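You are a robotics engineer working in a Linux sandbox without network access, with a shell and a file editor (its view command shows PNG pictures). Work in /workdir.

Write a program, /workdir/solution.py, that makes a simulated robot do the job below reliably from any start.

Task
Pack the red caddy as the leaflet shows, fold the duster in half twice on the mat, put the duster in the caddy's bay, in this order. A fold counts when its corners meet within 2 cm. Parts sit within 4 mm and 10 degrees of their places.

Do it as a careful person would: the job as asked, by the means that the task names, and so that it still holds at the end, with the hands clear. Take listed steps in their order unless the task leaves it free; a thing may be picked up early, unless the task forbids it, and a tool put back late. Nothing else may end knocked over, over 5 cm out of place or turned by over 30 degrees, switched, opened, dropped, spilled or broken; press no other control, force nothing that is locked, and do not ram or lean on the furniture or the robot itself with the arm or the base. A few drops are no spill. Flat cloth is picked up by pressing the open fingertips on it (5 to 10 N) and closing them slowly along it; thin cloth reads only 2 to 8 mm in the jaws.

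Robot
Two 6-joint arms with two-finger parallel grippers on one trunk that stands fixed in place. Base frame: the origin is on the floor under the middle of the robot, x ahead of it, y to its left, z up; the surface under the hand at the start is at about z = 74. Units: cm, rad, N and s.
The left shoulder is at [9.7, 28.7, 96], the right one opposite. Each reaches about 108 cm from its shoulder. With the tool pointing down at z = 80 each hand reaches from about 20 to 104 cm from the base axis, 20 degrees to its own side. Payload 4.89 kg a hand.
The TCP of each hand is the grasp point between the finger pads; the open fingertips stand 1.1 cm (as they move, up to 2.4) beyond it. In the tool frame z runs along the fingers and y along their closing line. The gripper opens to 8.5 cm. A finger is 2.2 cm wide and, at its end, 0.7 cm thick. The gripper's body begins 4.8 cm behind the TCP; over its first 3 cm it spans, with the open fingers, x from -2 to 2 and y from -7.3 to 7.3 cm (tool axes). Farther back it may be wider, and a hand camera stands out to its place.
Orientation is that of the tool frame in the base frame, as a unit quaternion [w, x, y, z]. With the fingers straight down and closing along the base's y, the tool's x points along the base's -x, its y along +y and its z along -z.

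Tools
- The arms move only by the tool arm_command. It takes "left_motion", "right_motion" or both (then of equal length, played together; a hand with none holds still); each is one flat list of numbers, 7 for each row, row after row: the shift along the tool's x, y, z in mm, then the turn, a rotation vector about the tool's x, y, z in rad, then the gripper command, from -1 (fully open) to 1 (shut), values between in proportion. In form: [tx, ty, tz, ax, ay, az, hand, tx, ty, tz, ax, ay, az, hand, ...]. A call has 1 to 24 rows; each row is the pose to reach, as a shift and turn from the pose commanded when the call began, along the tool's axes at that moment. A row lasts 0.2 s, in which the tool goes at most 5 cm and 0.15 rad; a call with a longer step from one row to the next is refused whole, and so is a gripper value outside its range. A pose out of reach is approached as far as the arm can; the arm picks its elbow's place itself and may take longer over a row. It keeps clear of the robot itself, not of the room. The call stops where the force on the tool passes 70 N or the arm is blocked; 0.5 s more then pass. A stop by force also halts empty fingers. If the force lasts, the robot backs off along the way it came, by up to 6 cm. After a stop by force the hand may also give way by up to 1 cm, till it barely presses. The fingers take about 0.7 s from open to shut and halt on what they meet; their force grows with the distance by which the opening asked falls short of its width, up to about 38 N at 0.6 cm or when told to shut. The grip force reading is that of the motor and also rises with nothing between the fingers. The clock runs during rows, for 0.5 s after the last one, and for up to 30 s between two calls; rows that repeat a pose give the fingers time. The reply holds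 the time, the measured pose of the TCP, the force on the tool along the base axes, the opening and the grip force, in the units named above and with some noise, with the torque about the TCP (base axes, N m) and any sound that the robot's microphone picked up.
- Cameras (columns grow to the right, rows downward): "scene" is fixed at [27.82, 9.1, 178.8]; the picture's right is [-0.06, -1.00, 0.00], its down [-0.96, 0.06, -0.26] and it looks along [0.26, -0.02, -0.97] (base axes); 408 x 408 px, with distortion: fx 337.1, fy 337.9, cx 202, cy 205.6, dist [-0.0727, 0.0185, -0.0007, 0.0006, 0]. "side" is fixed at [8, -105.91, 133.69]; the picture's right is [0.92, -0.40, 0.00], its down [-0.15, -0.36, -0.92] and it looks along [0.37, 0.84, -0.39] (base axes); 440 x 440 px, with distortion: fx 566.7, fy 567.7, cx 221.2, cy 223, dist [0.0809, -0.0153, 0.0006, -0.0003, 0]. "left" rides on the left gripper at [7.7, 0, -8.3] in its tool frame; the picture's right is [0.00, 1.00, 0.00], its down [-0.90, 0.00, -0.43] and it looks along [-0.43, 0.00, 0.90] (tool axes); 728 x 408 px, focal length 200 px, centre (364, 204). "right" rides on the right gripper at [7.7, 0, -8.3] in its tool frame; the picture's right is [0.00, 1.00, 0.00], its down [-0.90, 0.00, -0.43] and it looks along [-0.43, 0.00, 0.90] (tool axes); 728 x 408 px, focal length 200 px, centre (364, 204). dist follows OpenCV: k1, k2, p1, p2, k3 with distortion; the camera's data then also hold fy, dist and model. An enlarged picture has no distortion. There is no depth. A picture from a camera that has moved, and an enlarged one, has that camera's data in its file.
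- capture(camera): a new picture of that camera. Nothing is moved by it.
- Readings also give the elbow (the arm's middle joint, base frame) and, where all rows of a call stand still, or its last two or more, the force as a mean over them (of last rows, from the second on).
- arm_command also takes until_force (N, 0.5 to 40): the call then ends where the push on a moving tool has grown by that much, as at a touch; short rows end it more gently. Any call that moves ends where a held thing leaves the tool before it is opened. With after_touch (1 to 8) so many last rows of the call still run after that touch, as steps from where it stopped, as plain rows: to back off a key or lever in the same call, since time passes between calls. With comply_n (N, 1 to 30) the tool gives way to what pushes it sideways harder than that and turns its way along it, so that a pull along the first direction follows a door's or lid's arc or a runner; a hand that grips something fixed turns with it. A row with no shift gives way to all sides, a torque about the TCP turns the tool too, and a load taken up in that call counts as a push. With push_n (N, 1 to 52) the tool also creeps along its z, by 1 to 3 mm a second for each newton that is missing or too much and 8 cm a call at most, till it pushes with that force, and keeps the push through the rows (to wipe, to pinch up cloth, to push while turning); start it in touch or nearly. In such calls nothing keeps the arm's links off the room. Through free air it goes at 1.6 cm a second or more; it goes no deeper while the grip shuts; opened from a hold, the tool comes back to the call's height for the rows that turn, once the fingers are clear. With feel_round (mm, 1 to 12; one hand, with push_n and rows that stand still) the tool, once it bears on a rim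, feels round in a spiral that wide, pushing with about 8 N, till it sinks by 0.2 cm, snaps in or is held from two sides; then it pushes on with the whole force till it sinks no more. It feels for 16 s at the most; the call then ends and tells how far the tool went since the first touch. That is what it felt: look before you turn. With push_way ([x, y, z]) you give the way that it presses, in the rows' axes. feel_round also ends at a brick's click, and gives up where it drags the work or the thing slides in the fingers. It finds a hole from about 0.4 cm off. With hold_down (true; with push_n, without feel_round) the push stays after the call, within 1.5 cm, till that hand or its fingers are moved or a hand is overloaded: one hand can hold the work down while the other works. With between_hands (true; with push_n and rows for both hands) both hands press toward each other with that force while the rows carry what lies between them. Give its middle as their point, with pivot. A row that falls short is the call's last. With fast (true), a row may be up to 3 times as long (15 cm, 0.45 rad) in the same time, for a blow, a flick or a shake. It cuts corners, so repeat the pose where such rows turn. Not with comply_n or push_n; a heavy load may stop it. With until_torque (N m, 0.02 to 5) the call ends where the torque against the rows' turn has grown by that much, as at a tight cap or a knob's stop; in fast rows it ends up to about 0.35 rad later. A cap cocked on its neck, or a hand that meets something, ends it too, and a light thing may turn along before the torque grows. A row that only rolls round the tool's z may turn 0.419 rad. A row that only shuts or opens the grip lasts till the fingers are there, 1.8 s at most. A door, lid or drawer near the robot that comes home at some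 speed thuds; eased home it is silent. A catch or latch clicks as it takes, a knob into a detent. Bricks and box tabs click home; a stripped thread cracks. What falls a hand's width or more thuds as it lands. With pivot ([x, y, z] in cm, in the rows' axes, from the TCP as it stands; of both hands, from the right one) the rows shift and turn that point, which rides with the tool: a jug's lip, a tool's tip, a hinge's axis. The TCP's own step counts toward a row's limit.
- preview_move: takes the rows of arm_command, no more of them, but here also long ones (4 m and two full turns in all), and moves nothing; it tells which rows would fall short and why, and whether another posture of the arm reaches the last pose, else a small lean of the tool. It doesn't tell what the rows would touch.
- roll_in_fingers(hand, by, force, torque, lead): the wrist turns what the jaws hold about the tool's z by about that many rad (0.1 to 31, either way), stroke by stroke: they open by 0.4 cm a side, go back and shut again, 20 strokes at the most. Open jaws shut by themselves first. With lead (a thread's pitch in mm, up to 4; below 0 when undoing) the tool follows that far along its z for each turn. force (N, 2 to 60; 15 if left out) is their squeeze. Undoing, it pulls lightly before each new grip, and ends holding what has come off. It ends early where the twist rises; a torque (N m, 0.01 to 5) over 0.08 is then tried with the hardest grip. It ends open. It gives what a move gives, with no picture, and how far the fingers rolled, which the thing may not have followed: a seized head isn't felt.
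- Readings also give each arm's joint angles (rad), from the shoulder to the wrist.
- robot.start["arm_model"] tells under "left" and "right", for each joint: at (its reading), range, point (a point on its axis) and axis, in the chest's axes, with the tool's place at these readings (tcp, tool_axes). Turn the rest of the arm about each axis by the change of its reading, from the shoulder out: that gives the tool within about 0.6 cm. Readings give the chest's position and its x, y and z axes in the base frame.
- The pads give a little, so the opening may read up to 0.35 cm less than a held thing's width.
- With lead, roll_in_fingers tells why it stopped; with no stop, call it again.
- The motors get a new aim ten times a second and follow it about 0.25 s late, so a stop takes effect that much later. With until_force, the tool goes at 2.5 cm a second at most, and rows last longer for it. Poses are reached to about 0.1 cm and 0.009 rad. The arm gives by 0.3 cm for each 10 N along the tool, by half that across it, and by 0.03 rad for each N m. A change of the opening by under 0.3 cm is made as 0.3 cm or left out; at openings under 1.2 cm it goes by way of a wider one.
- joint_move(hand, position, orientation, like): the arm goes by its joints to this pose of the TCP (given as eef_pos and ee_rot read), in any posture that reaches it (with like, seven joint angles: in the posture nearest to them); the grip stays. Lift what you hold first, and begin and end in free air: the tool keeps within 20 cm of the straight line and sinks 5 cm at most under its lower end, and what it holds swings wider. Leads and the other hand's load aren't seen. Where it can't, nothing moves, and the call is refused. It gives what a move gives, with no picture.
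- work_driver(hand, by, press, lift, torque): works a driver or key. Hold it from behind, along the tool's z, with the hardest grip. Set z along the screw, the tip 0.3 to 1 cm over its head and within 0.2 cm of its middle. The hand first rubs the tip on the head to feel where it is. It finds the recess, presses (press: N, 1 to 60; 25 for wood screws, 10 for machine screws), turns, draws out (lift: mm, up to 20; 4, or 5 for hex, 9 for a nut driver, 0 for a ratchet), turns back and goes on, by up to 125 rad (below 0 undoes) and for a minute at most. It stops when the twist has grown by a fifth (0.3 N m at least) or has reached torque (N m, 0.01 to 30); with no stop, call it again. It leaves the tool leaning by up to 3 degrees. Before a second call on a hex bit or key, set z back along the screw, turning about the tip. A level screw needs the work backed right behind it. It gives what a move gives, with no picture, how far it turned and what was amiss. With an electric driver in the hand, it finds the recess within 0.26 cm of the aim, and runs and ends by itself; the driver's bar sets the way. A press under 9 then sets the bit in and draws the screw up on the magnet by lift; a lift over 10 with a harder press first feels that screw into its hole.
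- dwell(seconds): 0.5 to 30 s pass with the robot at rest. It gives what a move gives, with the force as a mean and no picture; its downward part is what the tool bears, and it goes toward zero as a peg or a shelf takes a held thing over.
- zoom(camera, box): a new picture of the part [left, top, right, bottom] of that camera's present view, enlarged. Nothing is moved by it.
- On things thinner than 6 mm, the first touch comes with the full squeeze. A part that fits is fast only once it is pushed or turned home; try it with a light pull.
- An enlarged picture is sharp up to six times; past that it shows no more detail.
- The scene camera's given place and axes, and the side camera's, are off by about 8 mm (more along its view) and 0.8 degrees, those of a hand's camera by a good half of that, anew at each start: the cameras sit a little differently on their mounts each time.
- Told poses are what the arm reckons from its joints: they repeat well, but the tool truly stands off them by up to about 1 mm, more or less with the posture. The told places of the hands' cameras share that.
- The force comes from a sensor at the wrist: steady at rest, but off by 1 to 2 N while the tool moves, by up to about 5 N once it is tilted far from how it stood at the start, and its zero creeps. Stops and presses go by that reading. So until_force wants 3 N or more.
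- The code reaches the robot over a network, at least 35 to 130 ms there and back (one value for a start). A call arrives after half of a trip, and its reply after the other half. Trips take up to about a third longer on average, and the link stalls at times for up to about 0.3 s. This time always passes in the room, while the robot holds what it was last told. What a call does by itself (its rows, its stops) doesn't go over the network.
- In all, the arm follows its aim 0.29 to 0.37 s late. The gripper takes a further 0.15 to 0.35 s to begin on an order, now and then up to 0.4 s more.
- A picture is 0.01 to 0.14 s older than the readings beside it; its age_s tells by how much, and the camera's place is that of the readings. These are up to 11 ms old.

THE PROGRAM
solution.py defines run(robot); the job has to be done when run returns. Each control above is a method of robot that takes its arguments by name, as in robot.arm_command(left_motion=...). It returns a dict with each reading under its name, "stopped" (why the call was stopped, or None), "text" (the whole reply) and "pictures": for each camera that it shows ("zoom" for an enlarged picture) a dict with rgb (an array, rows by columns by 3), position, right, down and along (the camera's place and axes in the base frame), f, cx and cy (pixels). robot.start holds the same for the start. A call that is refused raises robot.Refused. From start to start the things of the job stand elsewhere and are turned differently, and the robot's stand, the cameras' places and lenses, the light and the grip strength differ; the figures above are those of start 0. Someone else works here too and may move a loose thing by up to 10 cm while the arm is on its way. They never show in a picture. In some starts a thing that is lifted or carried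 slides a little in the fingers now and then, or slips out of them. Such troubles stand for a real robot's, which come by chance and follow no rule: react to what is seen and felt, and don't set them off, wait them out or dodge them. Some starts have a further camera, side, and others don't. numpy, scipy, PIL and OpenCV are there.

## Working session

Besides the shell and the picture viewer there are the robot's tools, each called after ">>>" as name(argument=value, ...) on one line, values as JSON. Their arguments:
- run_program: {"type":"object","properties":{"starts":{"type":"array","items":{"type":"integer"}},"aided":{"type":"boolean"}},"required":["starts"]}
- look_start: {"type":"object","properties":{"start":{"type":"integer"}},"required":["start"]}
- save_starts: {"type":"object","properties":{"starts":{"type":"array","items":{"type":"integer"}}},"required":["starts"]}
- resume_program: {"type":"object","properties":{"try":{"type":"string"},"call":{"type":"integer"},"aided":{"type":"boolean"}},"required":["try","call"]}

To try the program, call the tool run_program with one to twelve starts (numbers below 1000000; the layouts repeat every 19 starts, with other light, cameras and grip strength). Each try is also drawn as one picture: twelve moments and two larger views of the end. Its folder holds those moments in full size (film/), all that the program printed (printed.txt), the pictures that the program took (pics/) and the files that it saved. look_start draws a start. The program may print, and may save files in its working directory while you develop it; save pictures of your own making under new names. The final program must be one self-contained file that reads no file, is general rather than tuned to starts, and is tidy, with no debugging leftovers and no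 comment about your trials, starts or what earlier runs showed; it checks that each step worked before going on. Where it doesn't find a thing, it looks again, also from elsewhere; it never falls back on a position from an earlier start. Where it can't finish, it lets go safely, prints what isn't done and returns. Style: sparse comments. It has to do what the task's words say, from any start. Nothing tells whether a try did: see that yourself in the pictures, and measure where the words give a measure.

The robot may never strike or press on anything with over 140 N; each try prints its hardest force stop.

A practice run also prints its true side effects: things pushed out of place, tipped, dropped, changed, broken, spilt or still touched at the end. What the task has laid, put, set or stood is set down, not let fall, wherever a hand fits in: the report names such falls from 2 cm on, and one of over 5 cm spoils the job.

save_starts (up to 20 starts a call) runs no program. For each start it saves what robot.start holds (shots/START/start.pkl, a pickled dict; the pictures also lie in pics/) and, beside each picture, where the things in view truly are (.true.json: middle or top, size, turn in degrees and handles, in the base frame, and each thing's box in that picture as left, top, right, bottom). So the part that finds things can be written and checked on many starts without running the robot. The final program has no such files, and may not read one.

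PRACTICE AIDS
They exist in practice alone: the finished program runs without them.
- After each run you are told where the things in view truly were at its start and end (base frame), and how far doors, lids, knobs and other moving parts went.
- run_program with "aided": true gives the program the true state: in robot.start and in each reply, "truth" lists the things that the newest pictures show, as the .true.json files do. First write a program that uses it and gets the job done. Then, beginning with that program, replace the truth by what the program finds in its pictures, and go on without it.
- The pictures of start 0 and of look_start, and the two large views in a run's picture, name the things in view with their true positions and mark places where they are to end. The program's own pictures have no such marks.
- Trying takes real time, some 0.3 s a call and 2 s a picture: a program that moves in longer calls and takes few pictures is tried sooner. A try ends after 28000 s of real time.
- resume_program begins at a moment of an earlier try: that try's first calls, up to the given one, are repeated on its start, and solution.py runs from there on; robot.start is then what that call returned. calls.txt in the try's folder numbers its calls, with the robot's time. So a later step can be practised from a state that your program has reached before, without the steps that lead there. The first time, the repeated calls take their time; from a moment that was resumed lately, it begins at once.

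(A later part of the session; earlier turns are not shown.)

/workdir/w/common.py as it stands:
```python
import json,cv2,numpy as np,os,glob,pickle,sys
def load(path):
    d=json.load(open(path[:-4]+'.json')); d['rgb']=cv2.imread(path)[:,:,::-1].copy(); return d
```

```bash
cd /workdir && sed -n 1,30p runs/018_start7/log.txt | cut -c1-600; cat src/explib.py src/explib2.py src/explib3.py src/explib4.py src/exp11.py src/exp2.py
```

```text
   touch left zt 0.24
   touch right zt 0.23
   gather [('left', 0.29, np.float64(6.5)), ('right', 0.73, np.float64(8.8))] 214.1
   touch right zt 0.12
   gather [('right', 0.31, np.float64(18.6))] 265.1
PARK clock: 274.8
left_eef_pos: [52.56, 40.56, 98.92]
left_ee_rot: [0.001, 0.0, 1.0, 0.0]
left_contact_force: [0.4, -0.3, 0.1]
left_torque: [0.06, 0.07, 0.0]
left_opening: 0.0
left_finger_force: 34.5
left_joint angles: [-0.262, -0.035, 0.0, 2.009, 1.976, 1.571, -0.262]
left_elbow: [4.68, 40.91, 138.51]
right_eef_pos: [70.44, 10.06, 81.26]
right_ee_rot: [-0.039, 0.366, 0.912, -0.182]
right_contact_force
   touch right zt 0.23
   gather [('right', 0.68, np.float64(6.9))] 281.7

class X:
    def __init__(s,robot):
        s.robot=robot; s.rig=Rig(robot); s.L=s.rig.left; s.R=s.rig.right
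        s.scene=Camera(s.rig,'scene'); s.side=Camera(s.rig,'side')
    def duster(s):
        for t in s.rig.reply['truth']:
            if t['name']=='duster': return t
    def corners(s): return np.array(s.duster()['own_corners'])
    def show(s,tag,a=None):
        d=s.duster() or {}
        print(tag,'t',s.rig.reply['clock'],d.get('own_corners'),d.get('lies_open'),*([(s.rig.reply['stopped'] or '')[:15],a.read('eef_pos'),'F',a.read('contact_force'),'w',a.opening] if a else []))
    def pinch(s,a,xy,R,z0,w=4,push=6,high=6):
        a.follow(dict(pos=at(xy,z0+high+2.3),rot=R,width=w),dict(pos=at(xy,z0+3.5),step=2))
        a.move(at(xy,z0+1.5),step=0.4,until_force=3)
        s.show('touch',a)
        a.play(a.line(count=2)+a.line(width=0,count=10)+[(a.pos,a.rot,0)]*2,push_n=push)
        s.show('pinch',a)
    def top(s,c=(55.5,10),h=24):
        return s.scene.close_up(block(c,(h,h),74,76))
    def inward(s,v,p,r=3.5):
        hsv=cv2.cvtColor(v.rgb,cv2.COLOR_RGB2HSV); m=(hsv[...,0]>15)&(hsv[...,0]<35)&(hsv[...,1]>70)
        ys,xs=np.nonzero(m); W=v.on_level(np.c_[xs,ys],p[2])[:,:2]
        k=np.linalg.norm(W-p[:2],axis=1)<r
        return unit(W[k].mean(0)-p[:2])
    def yaw_for(s,a,p,closing):
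        y=wrap(bearing(closing)-np.pi/2-a.radial(at(p,0))*0.3,np.pi)+a.radial(at(p,0))*0.3
        return y
    def park(s):
        s.rig.play({s.L:s.L.path(dict(pos=at(s.L.pos,max(s.L.pos[2],92))),dict(pos=[45,50,102],rot=tool_down(0))),s.R:s.R.path(dict(pos=at(s.R.pos,max(s.R.pos[2],92))),dict(pos=[45,-45,102],rot=tool_down(0)))})
    def outline(s,v,z=74.8):
        hsv=cv2.cvtColor(v.rgb,cv2.COLOR_RGB2HSV); m=((hsv[...,0]>17)&(hsv[...,0]<35)&(hsv[...,1]>70)).astype(np.uint8)
        c=max(cv2.findContours(m,cv2.RETR_EXTERNAL,cv2.CHAIN_APPROX_NONE)[0],key=cv2.contourArea)[:,0]
        return v.on_level(c,z)[:,:2]
    def pinch2(s,spots,z0=74.5,w=3,push=6):
        s.rig.play({a:a.path(dict(pos=at(xy,z0+12),rot=R,width=w),dict(pos=at(xy,z0+3.6),step=2.5)) for a,(xy,R) in spots.items()})
        for a,(xy,R) in spots.items():
            a.move(at(xy,z0+1.5),step=0.4,until_force=3)
            a.play(a.line(count=1)+a.line(width=0,count=8)+[(a.pos,a.rot,0)]*1,push_n=push)
            s.show('pinch',a)
    def both(s,*legs):
        P={s.L:[],s.R:[]}
        for pl,rl,pr,rr,step in legs:
            n=1
            for _ in range(2):
                seg={a:a.line(p,r,step=step,count=n,start=P[a][-1] if P[a] else None) for a,p,r in ((s.L,pl,rl),(s.R,pr,rr))}
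                n=max(map(len,seg.values()))
            for a in P: P[a]+=seg[a]
        return s.rig.play(P)
    def calib(s):
        s.mat=np.array([55.5,7.5,0])
        v=s.top((60,12),30); s.scene.fix=calibrate_on_mat([v.picture],s.mat); return View(v.picture,s.scene.fix)
    def tcp(s,xy,z,R,w=0):
        side=np.clip(-R[2,0]/0.1,-1,1)*1.0
        return at(xy,z)-R[:,2]*tip_length(w)-R[:,0]*side
    def pinch3(s,spots,z0=74.5,w=2.5,push=6,quiet=False):
        s.rig.play({a:a.path(dict(pos=s.tcp(xy,z0+10,R),rot=R,width=w),dict(pos=s.tcp(xy,z0+1.2,R),step=2.5)) for a,(xy,R) in spots.items()})
        for a,(xy,R) in spots.items():
            a.move(s.tcp(xy,z0-0.6,R),step=0.4,until_force=3)
            a.play(a.line(count=1)+a.line(width=0,count=8)+[(a.pos,a.rot,0)]*1,push_n=push)
            if not quiet: s.show('pinch',a)
    def pair(s,psi,lean=0.2): return tool_down(psi-np.pi/2,lean),tool_down(psi+np.pi/2,lean)
    def carry(s,D,psi,*legs,lean=0.2):
        RL,RR=s.pair(psi,lean); h=heading(psi+np.pi/2)[:2]*D/2
        return s.both(*[(s.tcp(np.array(p[:2])+h,p[2],RL),RL,s.tcp(np.array(p[:2])-h,p[2],RR),RR,st) for p,st in legs])
    def lay2(s,P,Q,drop=30):
        if P[1]<Q[1]: P,Q=Q,P
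        psi=bearing(P-Q)-np.pi/2; D=norm(P-Q); print('lay2',P,Q,D,psi)
        RL,RR=s.pair(psi)
        s.pinch3({s.L:(P,RL),s.R:(Q,RR)})
        m=(P+Q)/2
        s.carry(D,psi,(at(m,85),3))
        s.carry(D,0,([70,7.5,75+drop],3),([70,7.5,75+drop],3)); s.show('hang',s.R)
        s.side.close_up(block((70,7.5),(15,15),76,110))
        s.carry(D,0,([66,7.5,70+drop],2),([46,7.5,80],2.5),([39,7.5,77.5],2.5),([40,7.5,75.5],1))
        s.rig.play({a:a.line(width=2.5,count=4) for a in (s.L,s.R)})
        s.park(); s.show('free')

    def tipat(s,p,R,w=0):
        return np.asarray(p,float)-R[:,2]*tip_length(w)+UP*1.1*abs(R[2,0])
    def pinch4(s,spots,w=3,z0=74.5,press=0.2,high=8):
        s.rig.play({a:a.path(dict(pos=s.tipat(at(xy,z0+high),R,w),rot=R,width=w),dict(pos=s.tipat(at(xy,z0+1.6),R,w),step=2.5)) for a,(xy,R) in spots.items()})
        for a,(xy,R) in spots.items():
            a.move(s.tipat(at(xy,z0-0.6),R,w),step=0.3,until_force=3)
        zt={a:round(a.pos[2]-s.tipat([0,0,0],R,w)[2],2) for a,(xy,R) in spots.items()}
        s.rig.play({a:a.path(dict(pos=a.pos-UP*press),dict(count=1),dict(width=0,count=6),dict(count=1)) for a in spots})
        print('pinch',[(a.name,zt[a],a.opening,a.read('contact_force')[2]) for a in spots],s.corners().tolist(),flush=True)
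    def together(s,plan):
        arms=list(plan); P={a:[] for a in arms}
        for k in range(len(plan[arms[0]])):
            n=1
            for _ in range(2):
                seg={a:a.line(**{**plan[a][k],'count':max(n,plan[a][k].get('count',1))},start=P[a][-1] if P[a] else None) for a in arms}
                n=max(map(len,seg.values()))
            for a in arms: P[a]+=seg[a]
        r=s.rig.play(P)
        if r: print('STOPPED',r)
    def rel(s,a):
        t=a.read('eef_pos')+a.rot[:,2]*2.4; c=s.corners(); d=c-t; k=np.linalg.norm(d,axis=1)<5
        print(a.name,'w',a.opening,'F',a.read('contact_force'),[(i,(a.rot.T@d[i]).round(1).tolist()) for i in range(4) if k[i]])

from itertools import product
from scipy.ndimage import gaussian_filter1d, maximum_filter1d
from scipy.stats import theilslopes
def log(*a):
    with open('log.txt','a') as f: print(*a,file=f)
class J(X):
    def __init__(s,robot):
        s.robot=robot; s.rig=Rig(robot); s.L=s.rig.left; s.R=s.rig.right
        s.scene=Camera(s.rig,'scene')
        t=s.truth()['mat']; s.mat=np.r_[t['top'][:2],np.radians(t['yaw']+90)]
    def show(s,tag):
        d=s.duster() or {}
        log(tag,'t',s.rig.reply['clock'],d.get('own_corners'),d.get('lies_open'))
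    def rel(s,a):
        if not s.duster(): return ''
        t=a.read('eef_pos')+a.rot[:,2]*2.4; c=s.corners(); d=c-t; k=np.linalg.norm(d,axis=1)<5
        return [(i,(a.rot.T@d[i]).round(1).tolist()) for i in range(4) if k[i]]
    def truth(s): return {t['name']:t for t in s.rig.reply['truth']}
    def nearest(s,p):
        c=s.corners(); d=np.linalg.norm(c[:,:2]-p,axis=1); return int(d.argmin()),round(float(d.min()),1),float(c[d.argmin(),2])
    def quickpack(s):
        a=s.R; c=s.truth()['breakdown caddy']; caddy=np.r_[c['centre'][:2],np.radians(c['yaw']+90)]
        for part in PARTS:
          for _ in range(3):
            t=s.truth()[part.name]; c=np.array(t['centre']); yaw=np.radians(t['yaw']+90)
            if norm(c[:2]-place(caddy,part.pocket))<4: break
            dy=0 if part.closing==1 else np.pi/2
            zg=74.5+part.grip_height+tip_length(part.width); R=tool_down(yaw+dy); R2=tool_down(caddy[2]+dy)
            g=place(caddy,part.pocket); up=zg+10.5
            a.follow(dict(pos=at(a.pos,max(a.pos[2],88))),dict(pos=at(c,88),rot=R,width=min(8.5,part.width+3)),dict(pos=at(c,zg),step=3),dict(count=1),dict(width=0),
                dict(pos=at(c,up)),dict(pos=at(g,up),rot=R2),dict(pos=at(g,zg+3)),dict(count=1),dict(pos=at(g,zg+1.1),step=1),dict(width=part.width+0.9),dict(pos=at(g,88)))

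LAY={0:(47.7,-23.9),1:(46.4,-39.9),2:(41.3,-32.4),3:(61.4,-34.9),5:(51.6,-28.7),6:(61.7,-38.9),7:(52.9,-28.5),8:(51.2,-34.3),10:(57.1,-28.9),11:(50.9,-23.4),13:(67.9,-38.5),14:(57.9,-23.5),15:(67.9,-33.5),16:(52.7,-28.8),17:(61.9,-35.5),18:(62.3,-28.6)}
def layout(x):
    b=np.array(x.truth()["caddy's bay"]['top'][:2]); return min(LAY,key=lambda k:norm(b-LAY[k]))
def flatten(x,d,areas,need=700,**kw):
    v=x.scene.close_up(place(x.mat,block((4,12),(24,34),74,76))); x.scene.fix=calibrate_on_mat([v.picture],x.mat)
    o=d.outline(View(v.picture,x.scene.fix))
    x.show('begin')
    k=int(np.argmin(local(x.mat,o.points)[:,1]+0.0*local(x.mat,o.points)[:,0]))
    d.lay_by_one(Spot(o.point(k),bearing(o.centre-o.point(k))),o.centre)
    last=None
    for r in range(8):
        o=d.look(); x.show(f'round {r} area {o.area:.0f}'); areas.append(round(o.area))
        if o.area>need: return o
        if r==7: return None
        found={}; c=x.corners()
        for k in o.tips():
            i,dist,z=x.nearest(o.point(k)); ang,inw=o.corner(k,3.0)
            stacked=np.sort(np.linalg.norm(c[:,:2]-o.point(k),axis=1))[1]<2.5
            if dist<1.3: found[i]=(abs(np.degrees(ang)-90)/20+(z-74.6)+2*stacked,Spot(o.point(k),inw,(INSIDE,WIDE) if stacked else None),k)
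        log('  exposed',{i:round(float(f[0]),1) for i,f in found.items()})
        pairs=[(found[i][0]+found[j][0]+8*((i-j)%2==0)+2*({i,j}==last),i,j) for i in found for j in found if i<j and norm(found[i][1].point-found[j][1].point)>7]
        if pairs:
            _,i,j=min(pairs); last={i,j}; log('  pair',i,j); areas.append(f'{i}{j}')
            d.lay_by_two([found[i][1],found[j][1]],o.centre,**kw)
        else:
            if found:
                k=min(found.values(),key=lambda f:f[0])[2]; way=max((1,-1),key=lambda w:o.straight(k,w)); k+=way*int(min(o.straight(k,way),12)/o.STEP)
            else: k=min(o.tips(3.0),key=lambda k:o.corner(k)[0])
            log('  single',o.point(k)); areas.append('s')
            d.lay_by_one(Spot(o.point(k),o.corner(k,2.5)[1]),o.centre)
def spread(x):
    c=x.corners(); D=np.linalg.norm(c[:,None]-c,axis=2); return np.sort(D[np.triu_indices(4,1)]).round(1).tolist()

def fold1(x,d,o,sign=1):
    L,R=x.L,x.R; q=o.sides(x.mat[2]); c=x.corners()
    pts=[(q[0]+q[1])/2,(q[2]+q[3])/2]; mid=(pts[0]+pts[1])/2; u=unit(pts[0]-pts[1])
    swing=wrap(x.mat[2]+np.pi/4-bearing(u))
    d.touch({a:d.aim(a,o.leaves(mid,u*a.side),bearing(-u*a.side),False,0.2,swing=swing) for a in (L,R)})
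    d.gather({L:0,R:0},count=6)
    way=sign*heading(x.mat[2]-np.pi/4)[:2]
    upper=[i for i in range(4) if (c[i,:2]-mid)@heading(bearing(way)-swing)[:2]<0]
    d.lay_doubled([L,R],x.mat[:2],way,74.5,swing,drop=11.5)
    c=x.corners(); pairs=[(i,min((j for j in range(4) if j not in upper),key=lambda j:norm(c[i]-c[j]))) for i in upper]
    return way,pairs
def nudge(x,a,p,shift,rot,press=0.12):
    a.follow(dict(pos=at(a.pos,max(a.pos[2],82))),dict(pos=at(p,82),rot=rot,width=0),dict(pos=at(p,78.8),step=2.5))
    a.move(at(p,76.4),step=0.3,until_force=3)
    z=a.pos[2]-press
    a.follow(dict(pos=at(p,z)),dict(pos=at(p+shift,z),step=0.5),dict(count=2)); x.show(f'   slid F {a.read("contact_force")}')
    a.follow(dict(pos=at(p+shift,82),step=1.5))
def away(x,a,d):
    a.follow(dict(pos=at(a.pos,max(a.pos[2],88))),dict(pos=place(x.mat,[-8,a.side*38,99])))

def run(robot):
    x=J(robot); d=Duster(x); L,R=x.L,x.R
    cams={a:Camera(x.rig,a.name,a) for a in (L,R)}
    v=x.scene.close_up(place(x.mat,block((0,0),(22,22),74,76))); x.scene.fix=calibrate_on_mat([v.picture],x.mat); o=d.outline(View(v.picture,x.scene.fix))
    def show(t): print(t,x.corners().tolist(),spread(x))
    x.show=show
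    way,pairs=fold1(x,d,o,-1); o=d.look(); show(f'fold1 {pairs}')
    for i,j in pairs:
        c=x.corners(); e=(c[j]-c[i])[:2]; p=c[i,:2]+3.2*unit(unit(o.centre-c[i,:2])+0.4*way); a=L if p[1]>x.mat[1] else R
        nudge(x,a,p,e,tool_down(0)); show(f'nudged {e.round(1)}'); away(x,a,d)
    o=d.look()
    q=o.sides(bearing(way)); w=unit(q[0]+q[3]-q[1]-q[2]); side=unit(q[2]+q[3]-q[0]-q[1]); c=x.corners()
    move,rest=sorted([c[list(p)].mean(0)[:2] for p in pairs],key=lambda p:p@side)
    ell=4.0; edge=o.leaves(move+ell*w+5*side,-side); goal=rest+ell*w+(edge-move)@side*-side
    d.touch({R:d.aim(R,edge,bearing(side),True,2.1,0.03)}); d.gather({R:at(side*2.6,0)},count=7); cams[R].whole()
    t=d.tip(R)[:2]; goal=goal-(4.8-0.5)*side; r0=R.rot; over=np.cross(UP,at(side,0))
    def leg(xy,h,tilt): return dict(**R.leaning(at(xy,74.5+h),turn(over*tilt)@r0),step=1.5)
    R.follow(leg(t,1.5,0),leg(t+(goal-t)*0.4,8.6,0),leg(t+(goal-t)*0.55,8.8,0)); show('apex'); cams[R].whole()
    R.follow(leg(goal-side,3,0.4),leg(goal,1.7,0.6)); show('down'); cams[R].whole()
    R.follow(dict(width=2.5),dict(count=2)); show('open'); cams[R].whole()
    R.follow(dict(pos=R.pos+at(5*side,0),step=1.2)); show('swept'); cams[R].whole()
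    o=d.look(); show('fold2')
    c=x.corners()[:,:2].mean(0); edge=o.leaves(c+ell*w-5*side,side)
    t=x.truth()["caddy's bay"]; yaw=np.radians(t['yaw']+90); swing=wrap(yaw-bearing(side))
    d.touch({R:d.aim(R,edge,bearing(-side),True,2.3,0.06,swing,6.0)}); d.gather({R:at(-side*2.6,0)},count=7); print('carry',R.opening); cams[R].whole()
    d.lay_doubled([R],np.array(t['top'][:2])-heading(yaw+np.pi/2)[:2]*(6.9-ell)-heading(yaw)[:2],heading(yaw)[:2],74.3,swing,drop=9.3,run=1.5,tilt=0.0)
    R.follow(dict(pos=at(R.pos,92)),dict(pos=place(x.mat,[-14,-55,99]))); show('bay')
    x.scene.close_up(block(t['top'],(14,14),74,76))

import pickle
def run(robot):
    rig=Rig(robot); a=rig.right; cam=Camera(rig,'right',a); scene=Camera(rig,'scene')
    def truth(): return {t['name']:t for t in rig.reply['truth']}
    T=truth()
    c=T['breakdown caddy']; caddy=np.r_[c['centre'][:2],np.radians(c['yaw']+90)]
    def show(*tag): print(*tag,(rig.reply['stopped'] or '')[:20],rig.reply['right_eef_pos'],rig.reply['right_contact_force'],rig.reply['right_opening'],rig.reply['clock'])
    foam=lambda: place(caddy,block((9,0),(10,10.5),75,77))
    pics=[]
    for yaw in (-1.4,1.4,0):
        R=tool_down(caddy[2]+yaw)
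        p=a.within_reach(place(caddy,[9,0,91])-3*heading(caddy[2]+yaw),R)
        a.move(p,R,hold=1)
        pics.append(cam.close_up(foam()).picture)
    caddy,cam.fix,q=calibrate_on_pockets(pics,caddy); print(caddy,cam.fix,q)
    for i,part in enumerate(PARTS):
        t=truth()[part.name]; c=np.array(t['centre']); yaw=np.radians(t['yaw']+90)
        dy=0 if part.closing==1 else np.pi/2
        R=tool_down(yaw+dy); reach=tip_length(part.width)
        zg=74.5+part.grip_height+reach
        clear=88.5 if i<3 else 84
        a.move(at(a.pos,max(a.pos[2],90)))
        a.follow(dict(pos=at(c,a.pos[2]),rot=R,width=min(8.5,part.width+3)),dict(pos=at(c,max(zg+7,74.5+part.height+5))),dict(count=1))
        cam.close_up(block(c,(6,6),74.5,74.5+part.height))
        t=truth()[part.name]; c=np.array(t['centre'])
        a.follow(dict(pos=at(c,a.pos[2])),dict(pos=at(c,zg),step=2.5),dict(count=1))
        a.move(width=0)
        show(part.name,'grip')
        lift=max(4.5, 4.5)
        tgt=place(caddy,np.r_[part.pocket,zg+lift+ (3 if i==2 else 0)])
        a.move(at(c,zg+lift)); 
        cam.close_up(block(c,(6,6),74.5,74.5+part.height+lift))
        a.follow(dict(pos=at(c,zg+12)),dict(pos=at(tgt,zg+12),rot=tool_down(caddy[2]+dy)),dict(pos=at(tgt,zg+6)),dict(count=1))
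        show('over',truth().get(part.name))
        v=cam.close_up(foam()); r=fit_caddy(v,caddy,PARTS[i:]); print(r)
        if r: caddy=r[0]
        tgt=place(caddy,np.r_[part.pocket,zg+1.85+0.5])
        a.follow(dict(pos=tgt,rot=tool_down(caddy[2]+dy),step=2),dict(count=2))
        show('above',tgt.round(2))
        a.move(at(tgt,zg+0.6),step=0.25,until_force=4)
        show('touch',round(a.pos[2]-zg-0.9,2))
        if a.pos[2]-zg-0.9>0.6:
            a.move(count=3,push_n=8,feel_round=4); print(rig.reply['text'][-400:]); show('felt',round(a.pos[2]-zg-0.9,2))
        a.move(width=part.width+0.9)
        a.move(at(a.pos,92))
        cam.close_up(foam())
        print(truth().get(part.name))
    a.move([45,-45,105],tool_down(0))
    rig.left.move([45,50,105])
    scene.close_up(block((62,5),(30,45),74,75))
```

```bash
cd /workdir && cat w/lib.py w/sheet.py w/last.py w/mix.py w/tile.py; ls w runs shots/0 shots/0/pics; cat shots/0/pics/*scene.true.json | head -c 3500
```

```text
for _f in ('motion','view','things'): exec(open(f'/workdir/src/{_f}.py').read())
exec(open('/workdir/w/common.py').read())
import sys,glob,cv2,numpy as np,os
run=sys.argv[1]; scale=float(sys.argv[2]); first=int(sys.argv[3]) if len(sys.argv)>3 else 0; n=int(sys.argv[4]) if len(sys.argv)>4 else 8
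dirs=sorted(glob.glob(f'/workdir/runs/{run}_start*'),key=lambda d:int(d.split('start')[1]))
rows=[]
for d in dirs:
    ims=[]
    for f in sorted(glob.glob(d+'/pics/*zoom.png')):
        i=cv2.imread(f)
        if i.shape[0]!=i.shape[1]: continue
        i=cv2.resize(i,(int(408*scale),)*2,interpolation=cv2.INTER_AREA); cv2.putText(i,d.split('start')[1]+':'+os.path.basename(f)[:3],(3,14),0,0.5,(255,0,255),1); ims.append(i)
    ims=ims[first:first+n] if first>=0 else ims[first:]
    if ims: rows.append(np.hstack(ims))
W=max(r.shape[1] for r in rows)
cv2.imwrite('/workdir/w/a.png',np.vstack([np.pad(r,((0,0),(0,W-r.shape[1]),(0,0))) for r in rows]))
import sys,glob,cv2,numpy as np,os
run=sys.argv[1]; size=int(sys.argv[2]); n=int(sys.argv[3]); starts=sys.argv[4:]
rows=[]
for s in starts:
    fs=[f for f in sorted(glob.glob(f'/workdir/runs/{run}_start{s}/pics/*zoom.png')) if cv2.imread(f).shape[:2]==(408,408)][-n:]
    ims=[]
    for f in fs:
        i=cv2.resize(cv2.imread(f),(size,size),interpolation=cv2.INTER_AREA); cv2.putText(i,s+':'+os.path.basename(f)[:3],(3,14),0,0.5,(255,0,255),1); ims.append(i)
    rows.append(np.hstack(ims))
W=max(r.shape[1] for r in rows)
cv2.imwrite('/workdir/w/a.png',np.vstack([np.pad(r,((0,0),(0,W-r.shape[1]),(0,0))) for r in rows]))
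import sys,glob,cv2,numpy as np,os
d=sys.argv[1]; H=int(sys.argv[2]); skip=int(sys.argv[3]) if len(sys.argv)>3 else 0; W=int(sys.argv[4]) if len(sys.argv)>4 else 1600
fs=sorted(glob.glob(f'/workdir/runs/{d}/pics/*.png'))[skip:]
rows=[[]]
for f in fs:
    i=cv2.imread(f)
    if i.shape[1]>500 and 'zoom' not in f: i=i[:,114:614]
    i=cv2.resize(i,(i.shape[1]*H//i.shape[0],H),interpolation=cv2.INTER_AREA); cv2.putText(i,os.path.basename(f)[:-4],(3,14),0,0.5,(255,0,255),1)
    if sum(k.shape[1] for k in rows[-1])+i.shape[1]>W: rows.append([])
    rows[-1].append(i)
rows=[np.hstack(r) for r in rows]; W=max(r.shape[1] for r in rows)
cv2.imwrite('/workdir/w/a.png',np.vstack([np.pad(r,((0,0),(0,W-r.shape[1]),(0,0))) for r in rows]))
import sys,cv2,numpy as np
out=sys.argv[1]; cols=int(sys.argv[2]); scale=float(sys.argv[3]); fs=sys.argv[4:]
ims=[cv2.imread(f) for f in fs]
ims=[cv2.resize(i,None,fx=scale,fy=scale,interpolation=cv2.INTER_CUBIC if scale>1 else cv2.INTER_AREA) for i in ims]
H=max(i.shape[0] for i in ims);W=max(i.shape[1] for i in ims)
rows=(len(ims)+cols-1)//cols
c=np.zeros((rows*H,cols*W,3),np.uint8)
import os
for k,i in enumerate(ims):
    cv2.putText(i,os.path.basename(fs[k])[:-4],(3,14),0,0.45,(255,0,255),1)
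    c[k//cols*H:k//cols*H+i.shape[0],k%cols*W:k%cols*W+i.shape[1]]=i
cv2.imwrite(out,c)
runs:
002_start0
003_start0
004_start0
004_start5
005_start0
006_start0
007_start0
008_start0
009_start0
010_start0
011_start1
011_start2
011_start3
011_start6
011_start7
011_start8
012_start8
013_start0
014_start0
014_start1
014_start10
014_start2
014_start3
014_start6
014_start7
014_start8
015_start0
015_start10
015_start11
015_start12
015_start14
015_start2
015_start3
015_start6
015_start7
015_start8
016_start0
016_start1
016_start10
016_start11
016_start14
016_start18
016_start2
016_start3
016_start5
016_start6
016_start7
016_start8
017_start7
018_start7

shots/0:
pics
start.pkl

shots/0/pics:
000_left.json
000_left.png
000_left.true.json
000_right.json
000_right.png
000_right.true.json
000_scene.json
000_scene.png
000_scene.true.json
000_side.json
000_side.png
000_side.true.json

w:
a.png
b.png
ba.py
common.py
flat.py
last.py
lib.py
m1.png
m2.png
mix.py
mont.py
sheet.py
t1.py
t2.py
t3.py
tile.py
top.log
{"time_s": 0.0, "things": [{"name": "breakdown caddy", "centre": [56.3, -24.0, 75.3], "size": [20.0, 36.0, 2.6], "yaw": -90.0, "tilt": 0, "foot_top_z": [74.0, 76.6], "box": [256, 154, 331, 262]}, {"name": "chain lube can", "centre": [66.0, -3.5, 79.4], "size": [3.5, 3.5, 9.8], "yaw": -90.0, "tilt": 0, "foot_top_z": [74.5, 84.3], "box": [221, 166, 234, 186]}, {"name": "brake fluid bottle", "centre": [66.0, 18.5, 78.4], "size": [4.4, 2.8, 7.8], "yaw": -90.0, "tilt": 0, "foot_top_z": [74.5, 82.3], "box": [152, 173, 167, 189]}, {"name": "bulb carton", "centre": [66.0, 7.5, 77.3], "size": [3.6, 3.6, 5.6], "yaw": -90.0, "tilt": 0, "foot_top_z": [74.5, 80.1], "box": [188, 172, 199, 189]}, {"name": "patch tin", "centre": [55.5, 7.5, 75.7], "size": [5.0, 5.0, 2.4], "yaw": -90.0, "tilt": 0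, "foot_top_z": [74.5, 76.9], "box": [188, 205, 204, 221]}, {"name": "fuse carton", "centre": [45.5, -3.5, 75.6], "size": [2.6, 4.0, 2.2], "yaw": -90.0, "tilt": 0, "foot_top_z": [74.5, 76.7], "box": [227, 234, 238, 249]}, {"name": "tape roll", "centre": [55.5, 18.5, 75.4], "size": [4.2, 4.2, 1.9], "yaw": -90.0, "tilt": 0, "foot_top_z": [74.5, 76.4], "box": [155, 208, 168, 222]}, {"name": "spark plug carton", "centre": [55.5, -3.5, 75.6], "size": [8.0, 2.2, 2.2], "yaw": -90.0, "tilt": 0, "foot_top_z": [74.5, 76.7], "box": [217, 206, 243, 216]}, {"name": "box spanner", "centre": [45.5, 12.5, 75.5], "size": [7.6, 2.3, 2.0], "yaw": -90.0, "tilt": 0, "foot_top_z": [74.5, 76.5], "box": [169, 240, 194, 249]}, {"name": "duster", "centre": [71.2, 39.6, 75.9], "corners": [[63.1, 39.2, 74.6], [74.7, 31.2, 74.1], [80.1, 46.2, 76.3], [75.4, 49.8, 74.1]], "top_z": 79.0, "own_corners": [[62.3, 42.9, 74.5], [66.5, 39.5, 74.1], [67.9, 34.3, 75.4], [75.4, 49.8, 74.1]], "lies_open": 0.27, "box": [71, 148, 124, 200]}, {"name": "mat", "top": [55.5, 7.5, 74.5], "size": [36.0, 33.0], "yaw": -90.0}, {"name": "caddy's bay", "top": [47.7, -23.9, 74.3], "size": [19.2, 18.0], "yaw": -90.0}, {"name": "rubber mat", "centre": [55.5, 7.5, 74.2], "size": [36.0, 33.0, 0.5], "yaw": -90.0, "tilt": 0, "foot_top_z": [74.0, 74.5], "box": [140, 164, 256, 268]}, {"name": "leaflet", "centre": [85.9, 1.3, 87.3], "size": [42.0, 19.3, 26.5], "yaw": -90.0, "tilt": 0, "foot_top_z": [74.0, 100.5], "box": [135, 63, 284, 157]}]}
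```

View /workdir/start0/pics/000_scene.png

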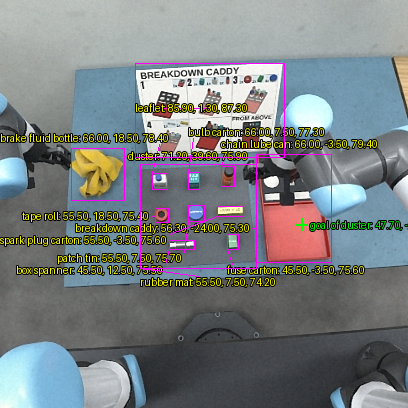

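```bash
cd /workdir && cat w/common.py; python w/tile.py w/a.png 5 0.8 $(for i in $(seq 0 18); do echo shots/$i/pics/000_scene.png; done); nproc; free -g
```

```text
import json,cv2,numpy as np,os,glob,pickle,sys
def load(path):
    d=json.load(open(path[:-4]+'.json')); d['rgb']=cv2.imread(path)[:,:,::-1].copy(); return d
2
               total        used        free      shared  buff/cache   available
Mem:               3           0           3           0           0           3
Swap:              0           0           0
```

View /workdir/w/a.png

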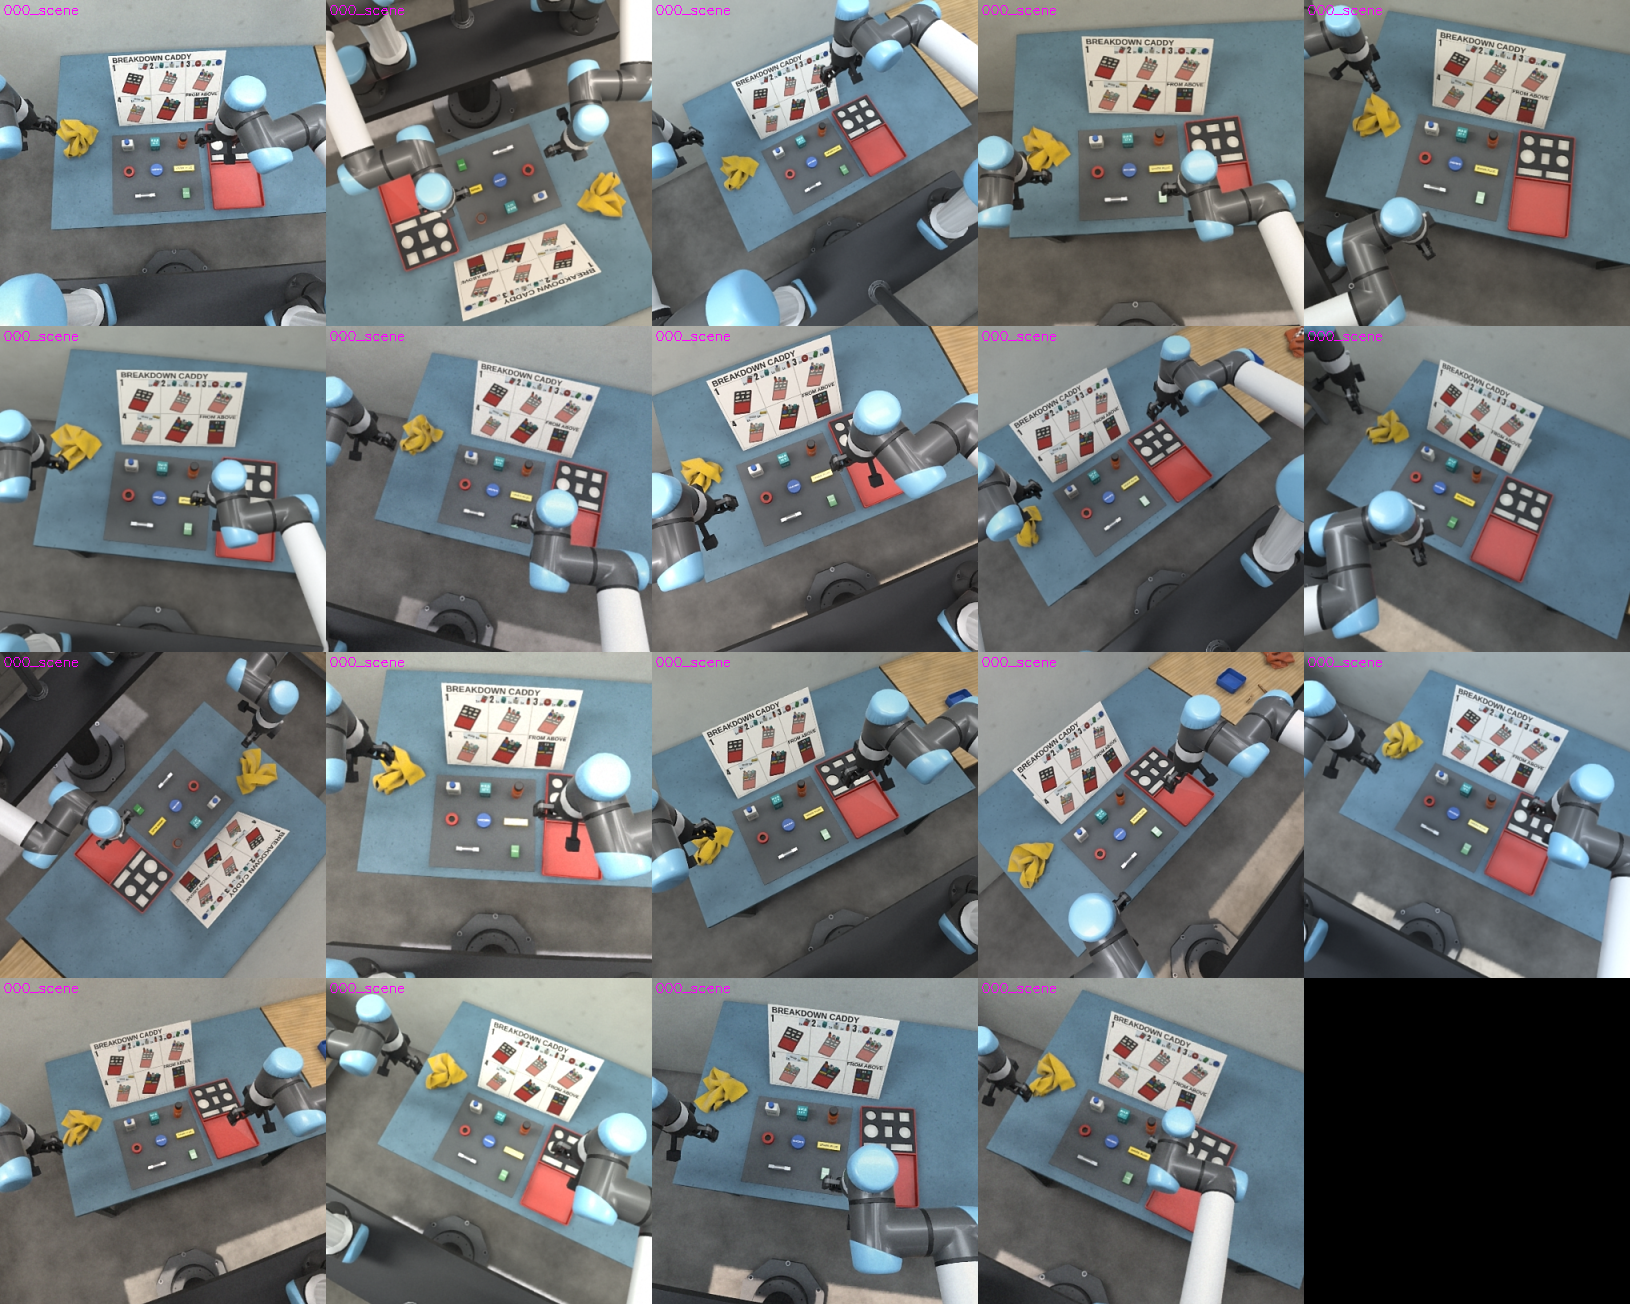

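```bash
cd /workdir && cat src/exp9.py; cat runs/018_start7/calls.txt | cut -c1-70 | tail -52 | head -40; cat runs/018_start7/printed.txt | cut -c1-200 | head -12; sed -n 1,60p runs/016_start0/log.txt | tail -25 | cut -c1-220
```

```text
def run(robot):
    x=J(robot); d=Duster(x); areas=[]; n=layout(x); L,R=x.L,x.R
    lay,var={0:(0,'X'),1:(1,'X'),2:(2,'X'),3:(0,'Y'),5:(1,'Y'),6:(2,'Y'),7:(0,'V'),8:(1,'V'),10:(2,'V'),11:(1,'X'),14:(2,'X'),18:(0,'Y'),16:(0,'X')}[n]
    x.quickpack(); d.park()
    o=flatten(x,d,areas,flip=lay==1,back=0.6*(lay==2)); print(areas,'lay',lay,var)
    if o is None: return
    cams={a:Camera(x.rig,a.name,a) for a in (L,R)}
    q=o.sides(x.mat[2]); tail=(q[1],q[2]) if d.way>0 else (q[0],q[3]); head=(q[0],q[3]) if d.way>0 else (q[1],q[2])
    pts=[t+unit(h-t)*13.7 for t,h in zip(tail,head)]; mid=(pts[0]+pts[1])/2; u=unit(pts[0]-pts[1])
    log('quad',q.round(1).tolist(),np.round(pts,1).tolist())
    swing=wrap(x.mat[2]+np.pi/4-bearing(u))
    d.touch({a:d.aim(a,o.leaves(mid,u*a.side),bearing(-u*a.side),False,0.2,swing=swing) for a in (L,R)})
    d.gather({L:0,R:0})
    way=heading(x.mat[2]-np.pi/4)[:2]
    d.lay_doubled([L,R],x.mat[:2],way,74.5,swing,shake=2.5)
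    o=d.look(); x.show('fold1'); print('fold1',round(o.area),spread(x)[:2])
    q=o.sides(bearing(way)); log('quad',q.round(1).tolist())
    mid=q.mean(0); w=unit(q[0]+q[3]-q[1]-q[2]); side=unit(q[0]+q[1]-q[2]-q[3])
    hem,crease=o.leaves(mid,-w),o.leaves(mid,w); swing=wrap(x.mat[2]-np.pi/2-bearing(w)); way=-heading(x.mat[2])[:2]
    if var=='X':
        for tag,press in (('P1',0.3),('P2',0.7),('P3',0.3)):
            if tag=='P3':
                d.touch({L:d.aim(L,hem,bearing(w),False,1.8,0.35,swing)},4)
                L.follow(dict(pos=L.pos-0.15*UP),dict(pos=L.pos-0.15*UP+at(1.2*w,0),count=3),dict(pos=L.pos+at(1.2*w,3),step=1.5))
                cams[L].close_up(block(hem,(5,5),74.5,76))
                o=d.look(); new=o.leaves(mid,-w); log('hem moved',(new-hem)@w); hem=new
            d.touch({L:d.aim(L,hem,bearing(w),False,0.28,0.35,swing)},4 if tag=='P2' else 8)
            p0=L.pos; d.gather({L:0},press); print(tag,L.opening)
            cams[L].close_up(block(hem,(5,5),74.5,76))
            if L.opening>0.42 or tag=='P3': break
            L.follow(dict(pos=p0-0.3*UP,width=5.6,count=3),dict(pos=p0+3*UP))
        d.touch({R:d.aim(R,crease,bearing(-w),False,0.3,0.35,swing)}); d.gather({R:0})
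        d.lay_doubled([L,R],x.mat[:2],way,74.5,swing)
    elif var=='Y':
        d.touch({R:d.aim(R,crease,bearing(-w),False,0.3,0.65,swing),L:d.aim(L,hem,bearing(w),True,2.1,0.03,swing)})
        d.gather({R:0,L:at(w*2.6,0)},count=7); cams[L].close_up(block(hem,(7,7),74.5,76))
        d.lay_doubled([L,R],x.mat[:2],way,74.5,swing)
    else:
        a,b=o.leaves(mid,-side),o.leaves(mid,side)
        d.touch({R:d.aim(R,a,bearing(side),True,2.1,0.03)}); d.gather({R:at(side*2.6,0)},count=7)
        t=d.tip(R)[:2]; goal=b-0.3*side; off=R.rot[:,2]*tip_length(0)
        R.follow(*[dict(pos=at(t+(goal-t)*s,74.5+h)-off,step=1.5) for s,h in ((0.02,1.5),(0.42,10.2),(0.58,10.2),(1,2.0),(1,0.9))])
        x.show('   laid'); d.release([R],2.0); way=-side
    o=d.look(); x.show('fold2'); print('fold2',round(o.area),spread(x))
    c=x.corners().mean(0)
    R.follow(dict(pos=at(c,84),rot=tool_down(0),width=0),dict(pos=at(c,79.5))); R.move(at(c,76.6),step=0.4,until_force=4); R.move(at(c,84),step=2); x.show('pat'); print('pat',spread(x))
    q=o.sides(bearing(way)); mid=q.mean(0); w=unit(q[0]+q[3]-q[1]-q[2]); crease=o.leaves(mid,w)
    t=x.truth()["caddy's bay"]; yaw=np.radians(t['yaw']+90); swing=wrap(yaw+np.pi-bearing(w))
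    d.touch({R:d.aim(R,crease,bearing(-w),True,2.3,0.06,swing,6.0)}); d.gather({R:at(-w*2.6,0)},count=7); print('carry',R.opening)
    d.lay_doubled([R],np.array(t['top'][:2]),-heading(yaw)[:2],74.3,swing,drop=9.3,run=1.5,tilt=0.5)
    R.follow(dict(pos=at(R.pos,92)),dict(pos=place(x.mat,[-14,-55,99]),rot=tool_down(0))); x.show('bay'); print('bay',spread(x))
    x.scene.close_up(block(t['top'],(14,14),74,76))
60 197.0 s arm_command
61 197.1 s zoom
62 197.2 s capture
63 197.2 s capture
64 197.3 s capture
65 197.4 s zoom
66 201.8 s arm_command
67 203.8 s arm_command
68 205.8 s arm_command
69 214.1 s arm_command
70 219.6 s arm_command
71 224.1 s arm_command
72 226.6 s arm_command
73 229.4 s arm_command
74 229.5 s zoom
75 235.6 s arm_command
76 237.1 s arm_command
77 239.3 s arm_command
78 241.1 s arm_command
79 242.6 s arm_command
80 245.5 s arm_command
81 248.4 s arm_command
82 250.5 s arm_command
83 252.6 s arm_command
84 254.1 s arm_command
85 256.6 s arm_command
86 257.9 s arm_command
87 257.9 s zoom
88 260.8 s arm_command
89 262.8 s arm_command
90 265.1 s arm_command
91 265.2 s capture
92 268.1 s arm_command
93 268.2 s capture
94 270.6 s arm_command
95 270.7 s capture
96 272.4 s arm_command
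97 272.5 s capture
98 273.8 s arm_command
99 273.9 s capture
   lifted [[78.8, 3.7, 80.1], [77.9, 2.9, 80.4], [60.2, -17.1, 80.2], [59.8, -15.9, 80.2]] [1.2, 1.3, 26.1, 26.7, 27.3, 27.9]
   laid [0.29, 0.31] [[74.4, 8.2, 74.6], [73.8, 7.3, 74.9], [54.8, -12.0, 74.9], [54.8, -11.3, 74.7]] [0.7, 1.1, 26.6, 27.1, 27.6, 28.1]
fold1 [(1, 0), (2, 3)] [[74.4, 8.2, 74.6], [73.8, 7.3, 74.9], [54.8, -12.0, 74.9], [54.8, -11.3, 74.7]] [0.7, 1.1, 26.6, 27.1, 27.6, 28.1]
   slid F [-0.8 -1.3  3. ] [[74.4, 8.3, 74.6], [74.1, 8.3, 74.7], [56.4, -12.0, 74.8], [54.8, -11.3, 74.6]] [0.3, 1.8, 26.9, 27.1, 27.5, 27.7]
nudged [0.6 0.9] [[74.4, 8.3, 74.6], [74.1, 8.4, 74.8], [56.4, -12.0, 74.8], [54.8, -11.3, 74.6]] [0.4, 1.8, 27.0, 27.1, 27.6, 27.7]
   slid F [ 1.5 -1.2  1.8] [[74.4, 8.2, 74.6], [73.9, 8.0, 74.8], [54.6, -11.2, 75.5], [54.8, -11.3, 74.8]] [0.6, 0.7, 27.2, 27.2, 27.6, 27.7]
nudged [-1.6  0.7] [[74.4, 8.2, 74.6], [73.9, 8.0, 74.8], [54.9, -11.6, 75.0], [54.8, -11.3, 74.8]] [0.4, 0.6, 27.2, 27.3, 27.6, 27.8]
apex [[74.5, 8.3, 74.6], [73.8, 7.7, 74.9], [64.2, -1.7, 84.3], [64.0, -1.6, 83.5]] [0.8, 1.0, 16.0, 16.4, 17.0, 17.3]
down [[74.5, 8.3, 74.6], [73.8, 7.7, 74.9], [70.4, 4.5, 77.9], [69.9, 4.4, 77.2]] [0.9, 1.0, 5.5, 5.6, 6.5, 6.6]
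open [[74.5, 8.3, 74.6], [73.8, 7.7, 74.9], [73.0, 5.6, 77.7], [71.4, 5.1, 77.3]] [1.0, 1.7, 3.6, 4.3, 4.4, 5.2]
swept [[74.5, 8.3, 74.6], [73.9, 7.8, 74.8], [74.2, 7.6, 76.7], [72.5, 6.5, 76.8]] [0.8, 1.9, 2.0, 2.2, 2.8, 3.5]
fold2 [[74.5, 8.3, 74.6], [73.9, 7.8, 74.8], [74.1, 7.6, 76.7], [72.5, 6.5, 76.8]] [0.8, 1.9, 1.9, 2.2, 2.8, 3.5]
   down way 1 [('left', [67.5, 18.6, 75.2], [(3, [-1.0, 1.4, 0.7])]), ('right', [67.5, -3.6, 75.2], [(2, [-0.9, 0.0, -0.2])])] t 190.7 [[45.9, 25.8, 75.2], [42.4, -0.5, 76.0], [68.3, -3.4, 75.4], [69.1, 18.9, 74.6]] 0.92
   let go t 192.8 [[45.9, 25.8, 75.2], [42.4, -0.5, 76.0], [68.6, -4.0, 74.7], [69.1, 18.9, 74.6]] 0.93
round 2 area 714 t 195.5 [[45.9, 25.8, 75.2], [42.4, -0.5, 76.0], [68.6, -4.0, 74.7], [69.1, 18.9, 74.6]] 0.93
quad [[72.6, 21.4], [45.5, 25.9], [41.6, -1.4], [68.3, -5.2]] [[59.0, 23.6], [55.2, -3.3]]
   touch left zt 0.28
   touch right zt 0.23
   gather [('left', 0.22, np.float64(5.7)), ('right', 0.22, np.float64(6.0))] 205.4
   lifted t 210.6 [[56.4, 26.4, 80.0], [36.4, 8.9, 80.4], [36.5, 7.5, 77.2], [56.0, 25.0, 77.8]] 0.1
   shaken t 214.5 [[56.6, 26.1, 79.9], [37.3, 8.0, 80.2], [37.9, 6.1, 77.1], [56.3, 24.7, 77.8]] 0.11
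   laid [0.22, 0.22] t 219.1 [[61.2, 21.6, 75.9], [42.3, 2.7, 76.1], [39.6, 4.2, 75.7], [58.8, 22.9, 74.6]] 0.54
fold1 t 226.1 [[61.2, 21.6, 75.9], [42.3, 2.7, 76.1], [39.6, 4.2, 75.7], [58.8, 22.9, 74.6]] 0.56
quad [[69.4, 13.1], [59.1, 24.3], [39.0, 4.3], [49.8, -6.4]]
   touch left zt 0.16
   gather [('left', 0.96, np.float64(5.8))] 233.3
   touch right zt 0.12
   gather [('right', 0.7, np.float64(6.6))] 242.6
   lifted t 247.4 [[69.8, 12.6, 79.6], [64.8, 11.0, 79.7], [65.4, 14.3, 79.2], [68.1, 15.1, 79.9]] 0.09
   laid [0.93, 0.3] t 251.9 [[62.2, 12.9, 76.4], [62.3, 11.9, 74.6], [63.0, 14.7, 74.6], [61.6, 15.4, 74.6]] 0.28
fold2 t 258.0 [[62.0, 13.0, 76.4], [62.3, 11.9, 74.6], [62.9, 14.7, 74.6], [61.4, 15.5, 74.7]] 0.29
pat t 265.0 [[62.1, 13.1, 76.0], [62.3, 11.9, 74.6], [62.9, 14.8, 74.6], [61.4, 15.7, 74.6]] 0.29
   touch right zt 0.22
   gather [('right', 0.85, np.float64(6.9))] 274.8
   lifted t 281.4 [[57.0, -17.4, 81.9], [53.0, -19.8, 79.6], [54.2, -16.3, 80.0], [55.9, -16.1, 81.3]] 0.09
   laid [0.55] t 285.0 [[51.4, -17.8, 76.1], [52.2, -19.8, 74.5], [52.5, -16.4, 74.5], [51.1, -15.8, 74.6]] 0.24
bay t 291.2 [[51.2, -17.8, 76.3], [52.2, -19.8, 74.5], [52.5, -16.4, 74.5], [51.3, -15.8, 74.8]] 0.27
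```

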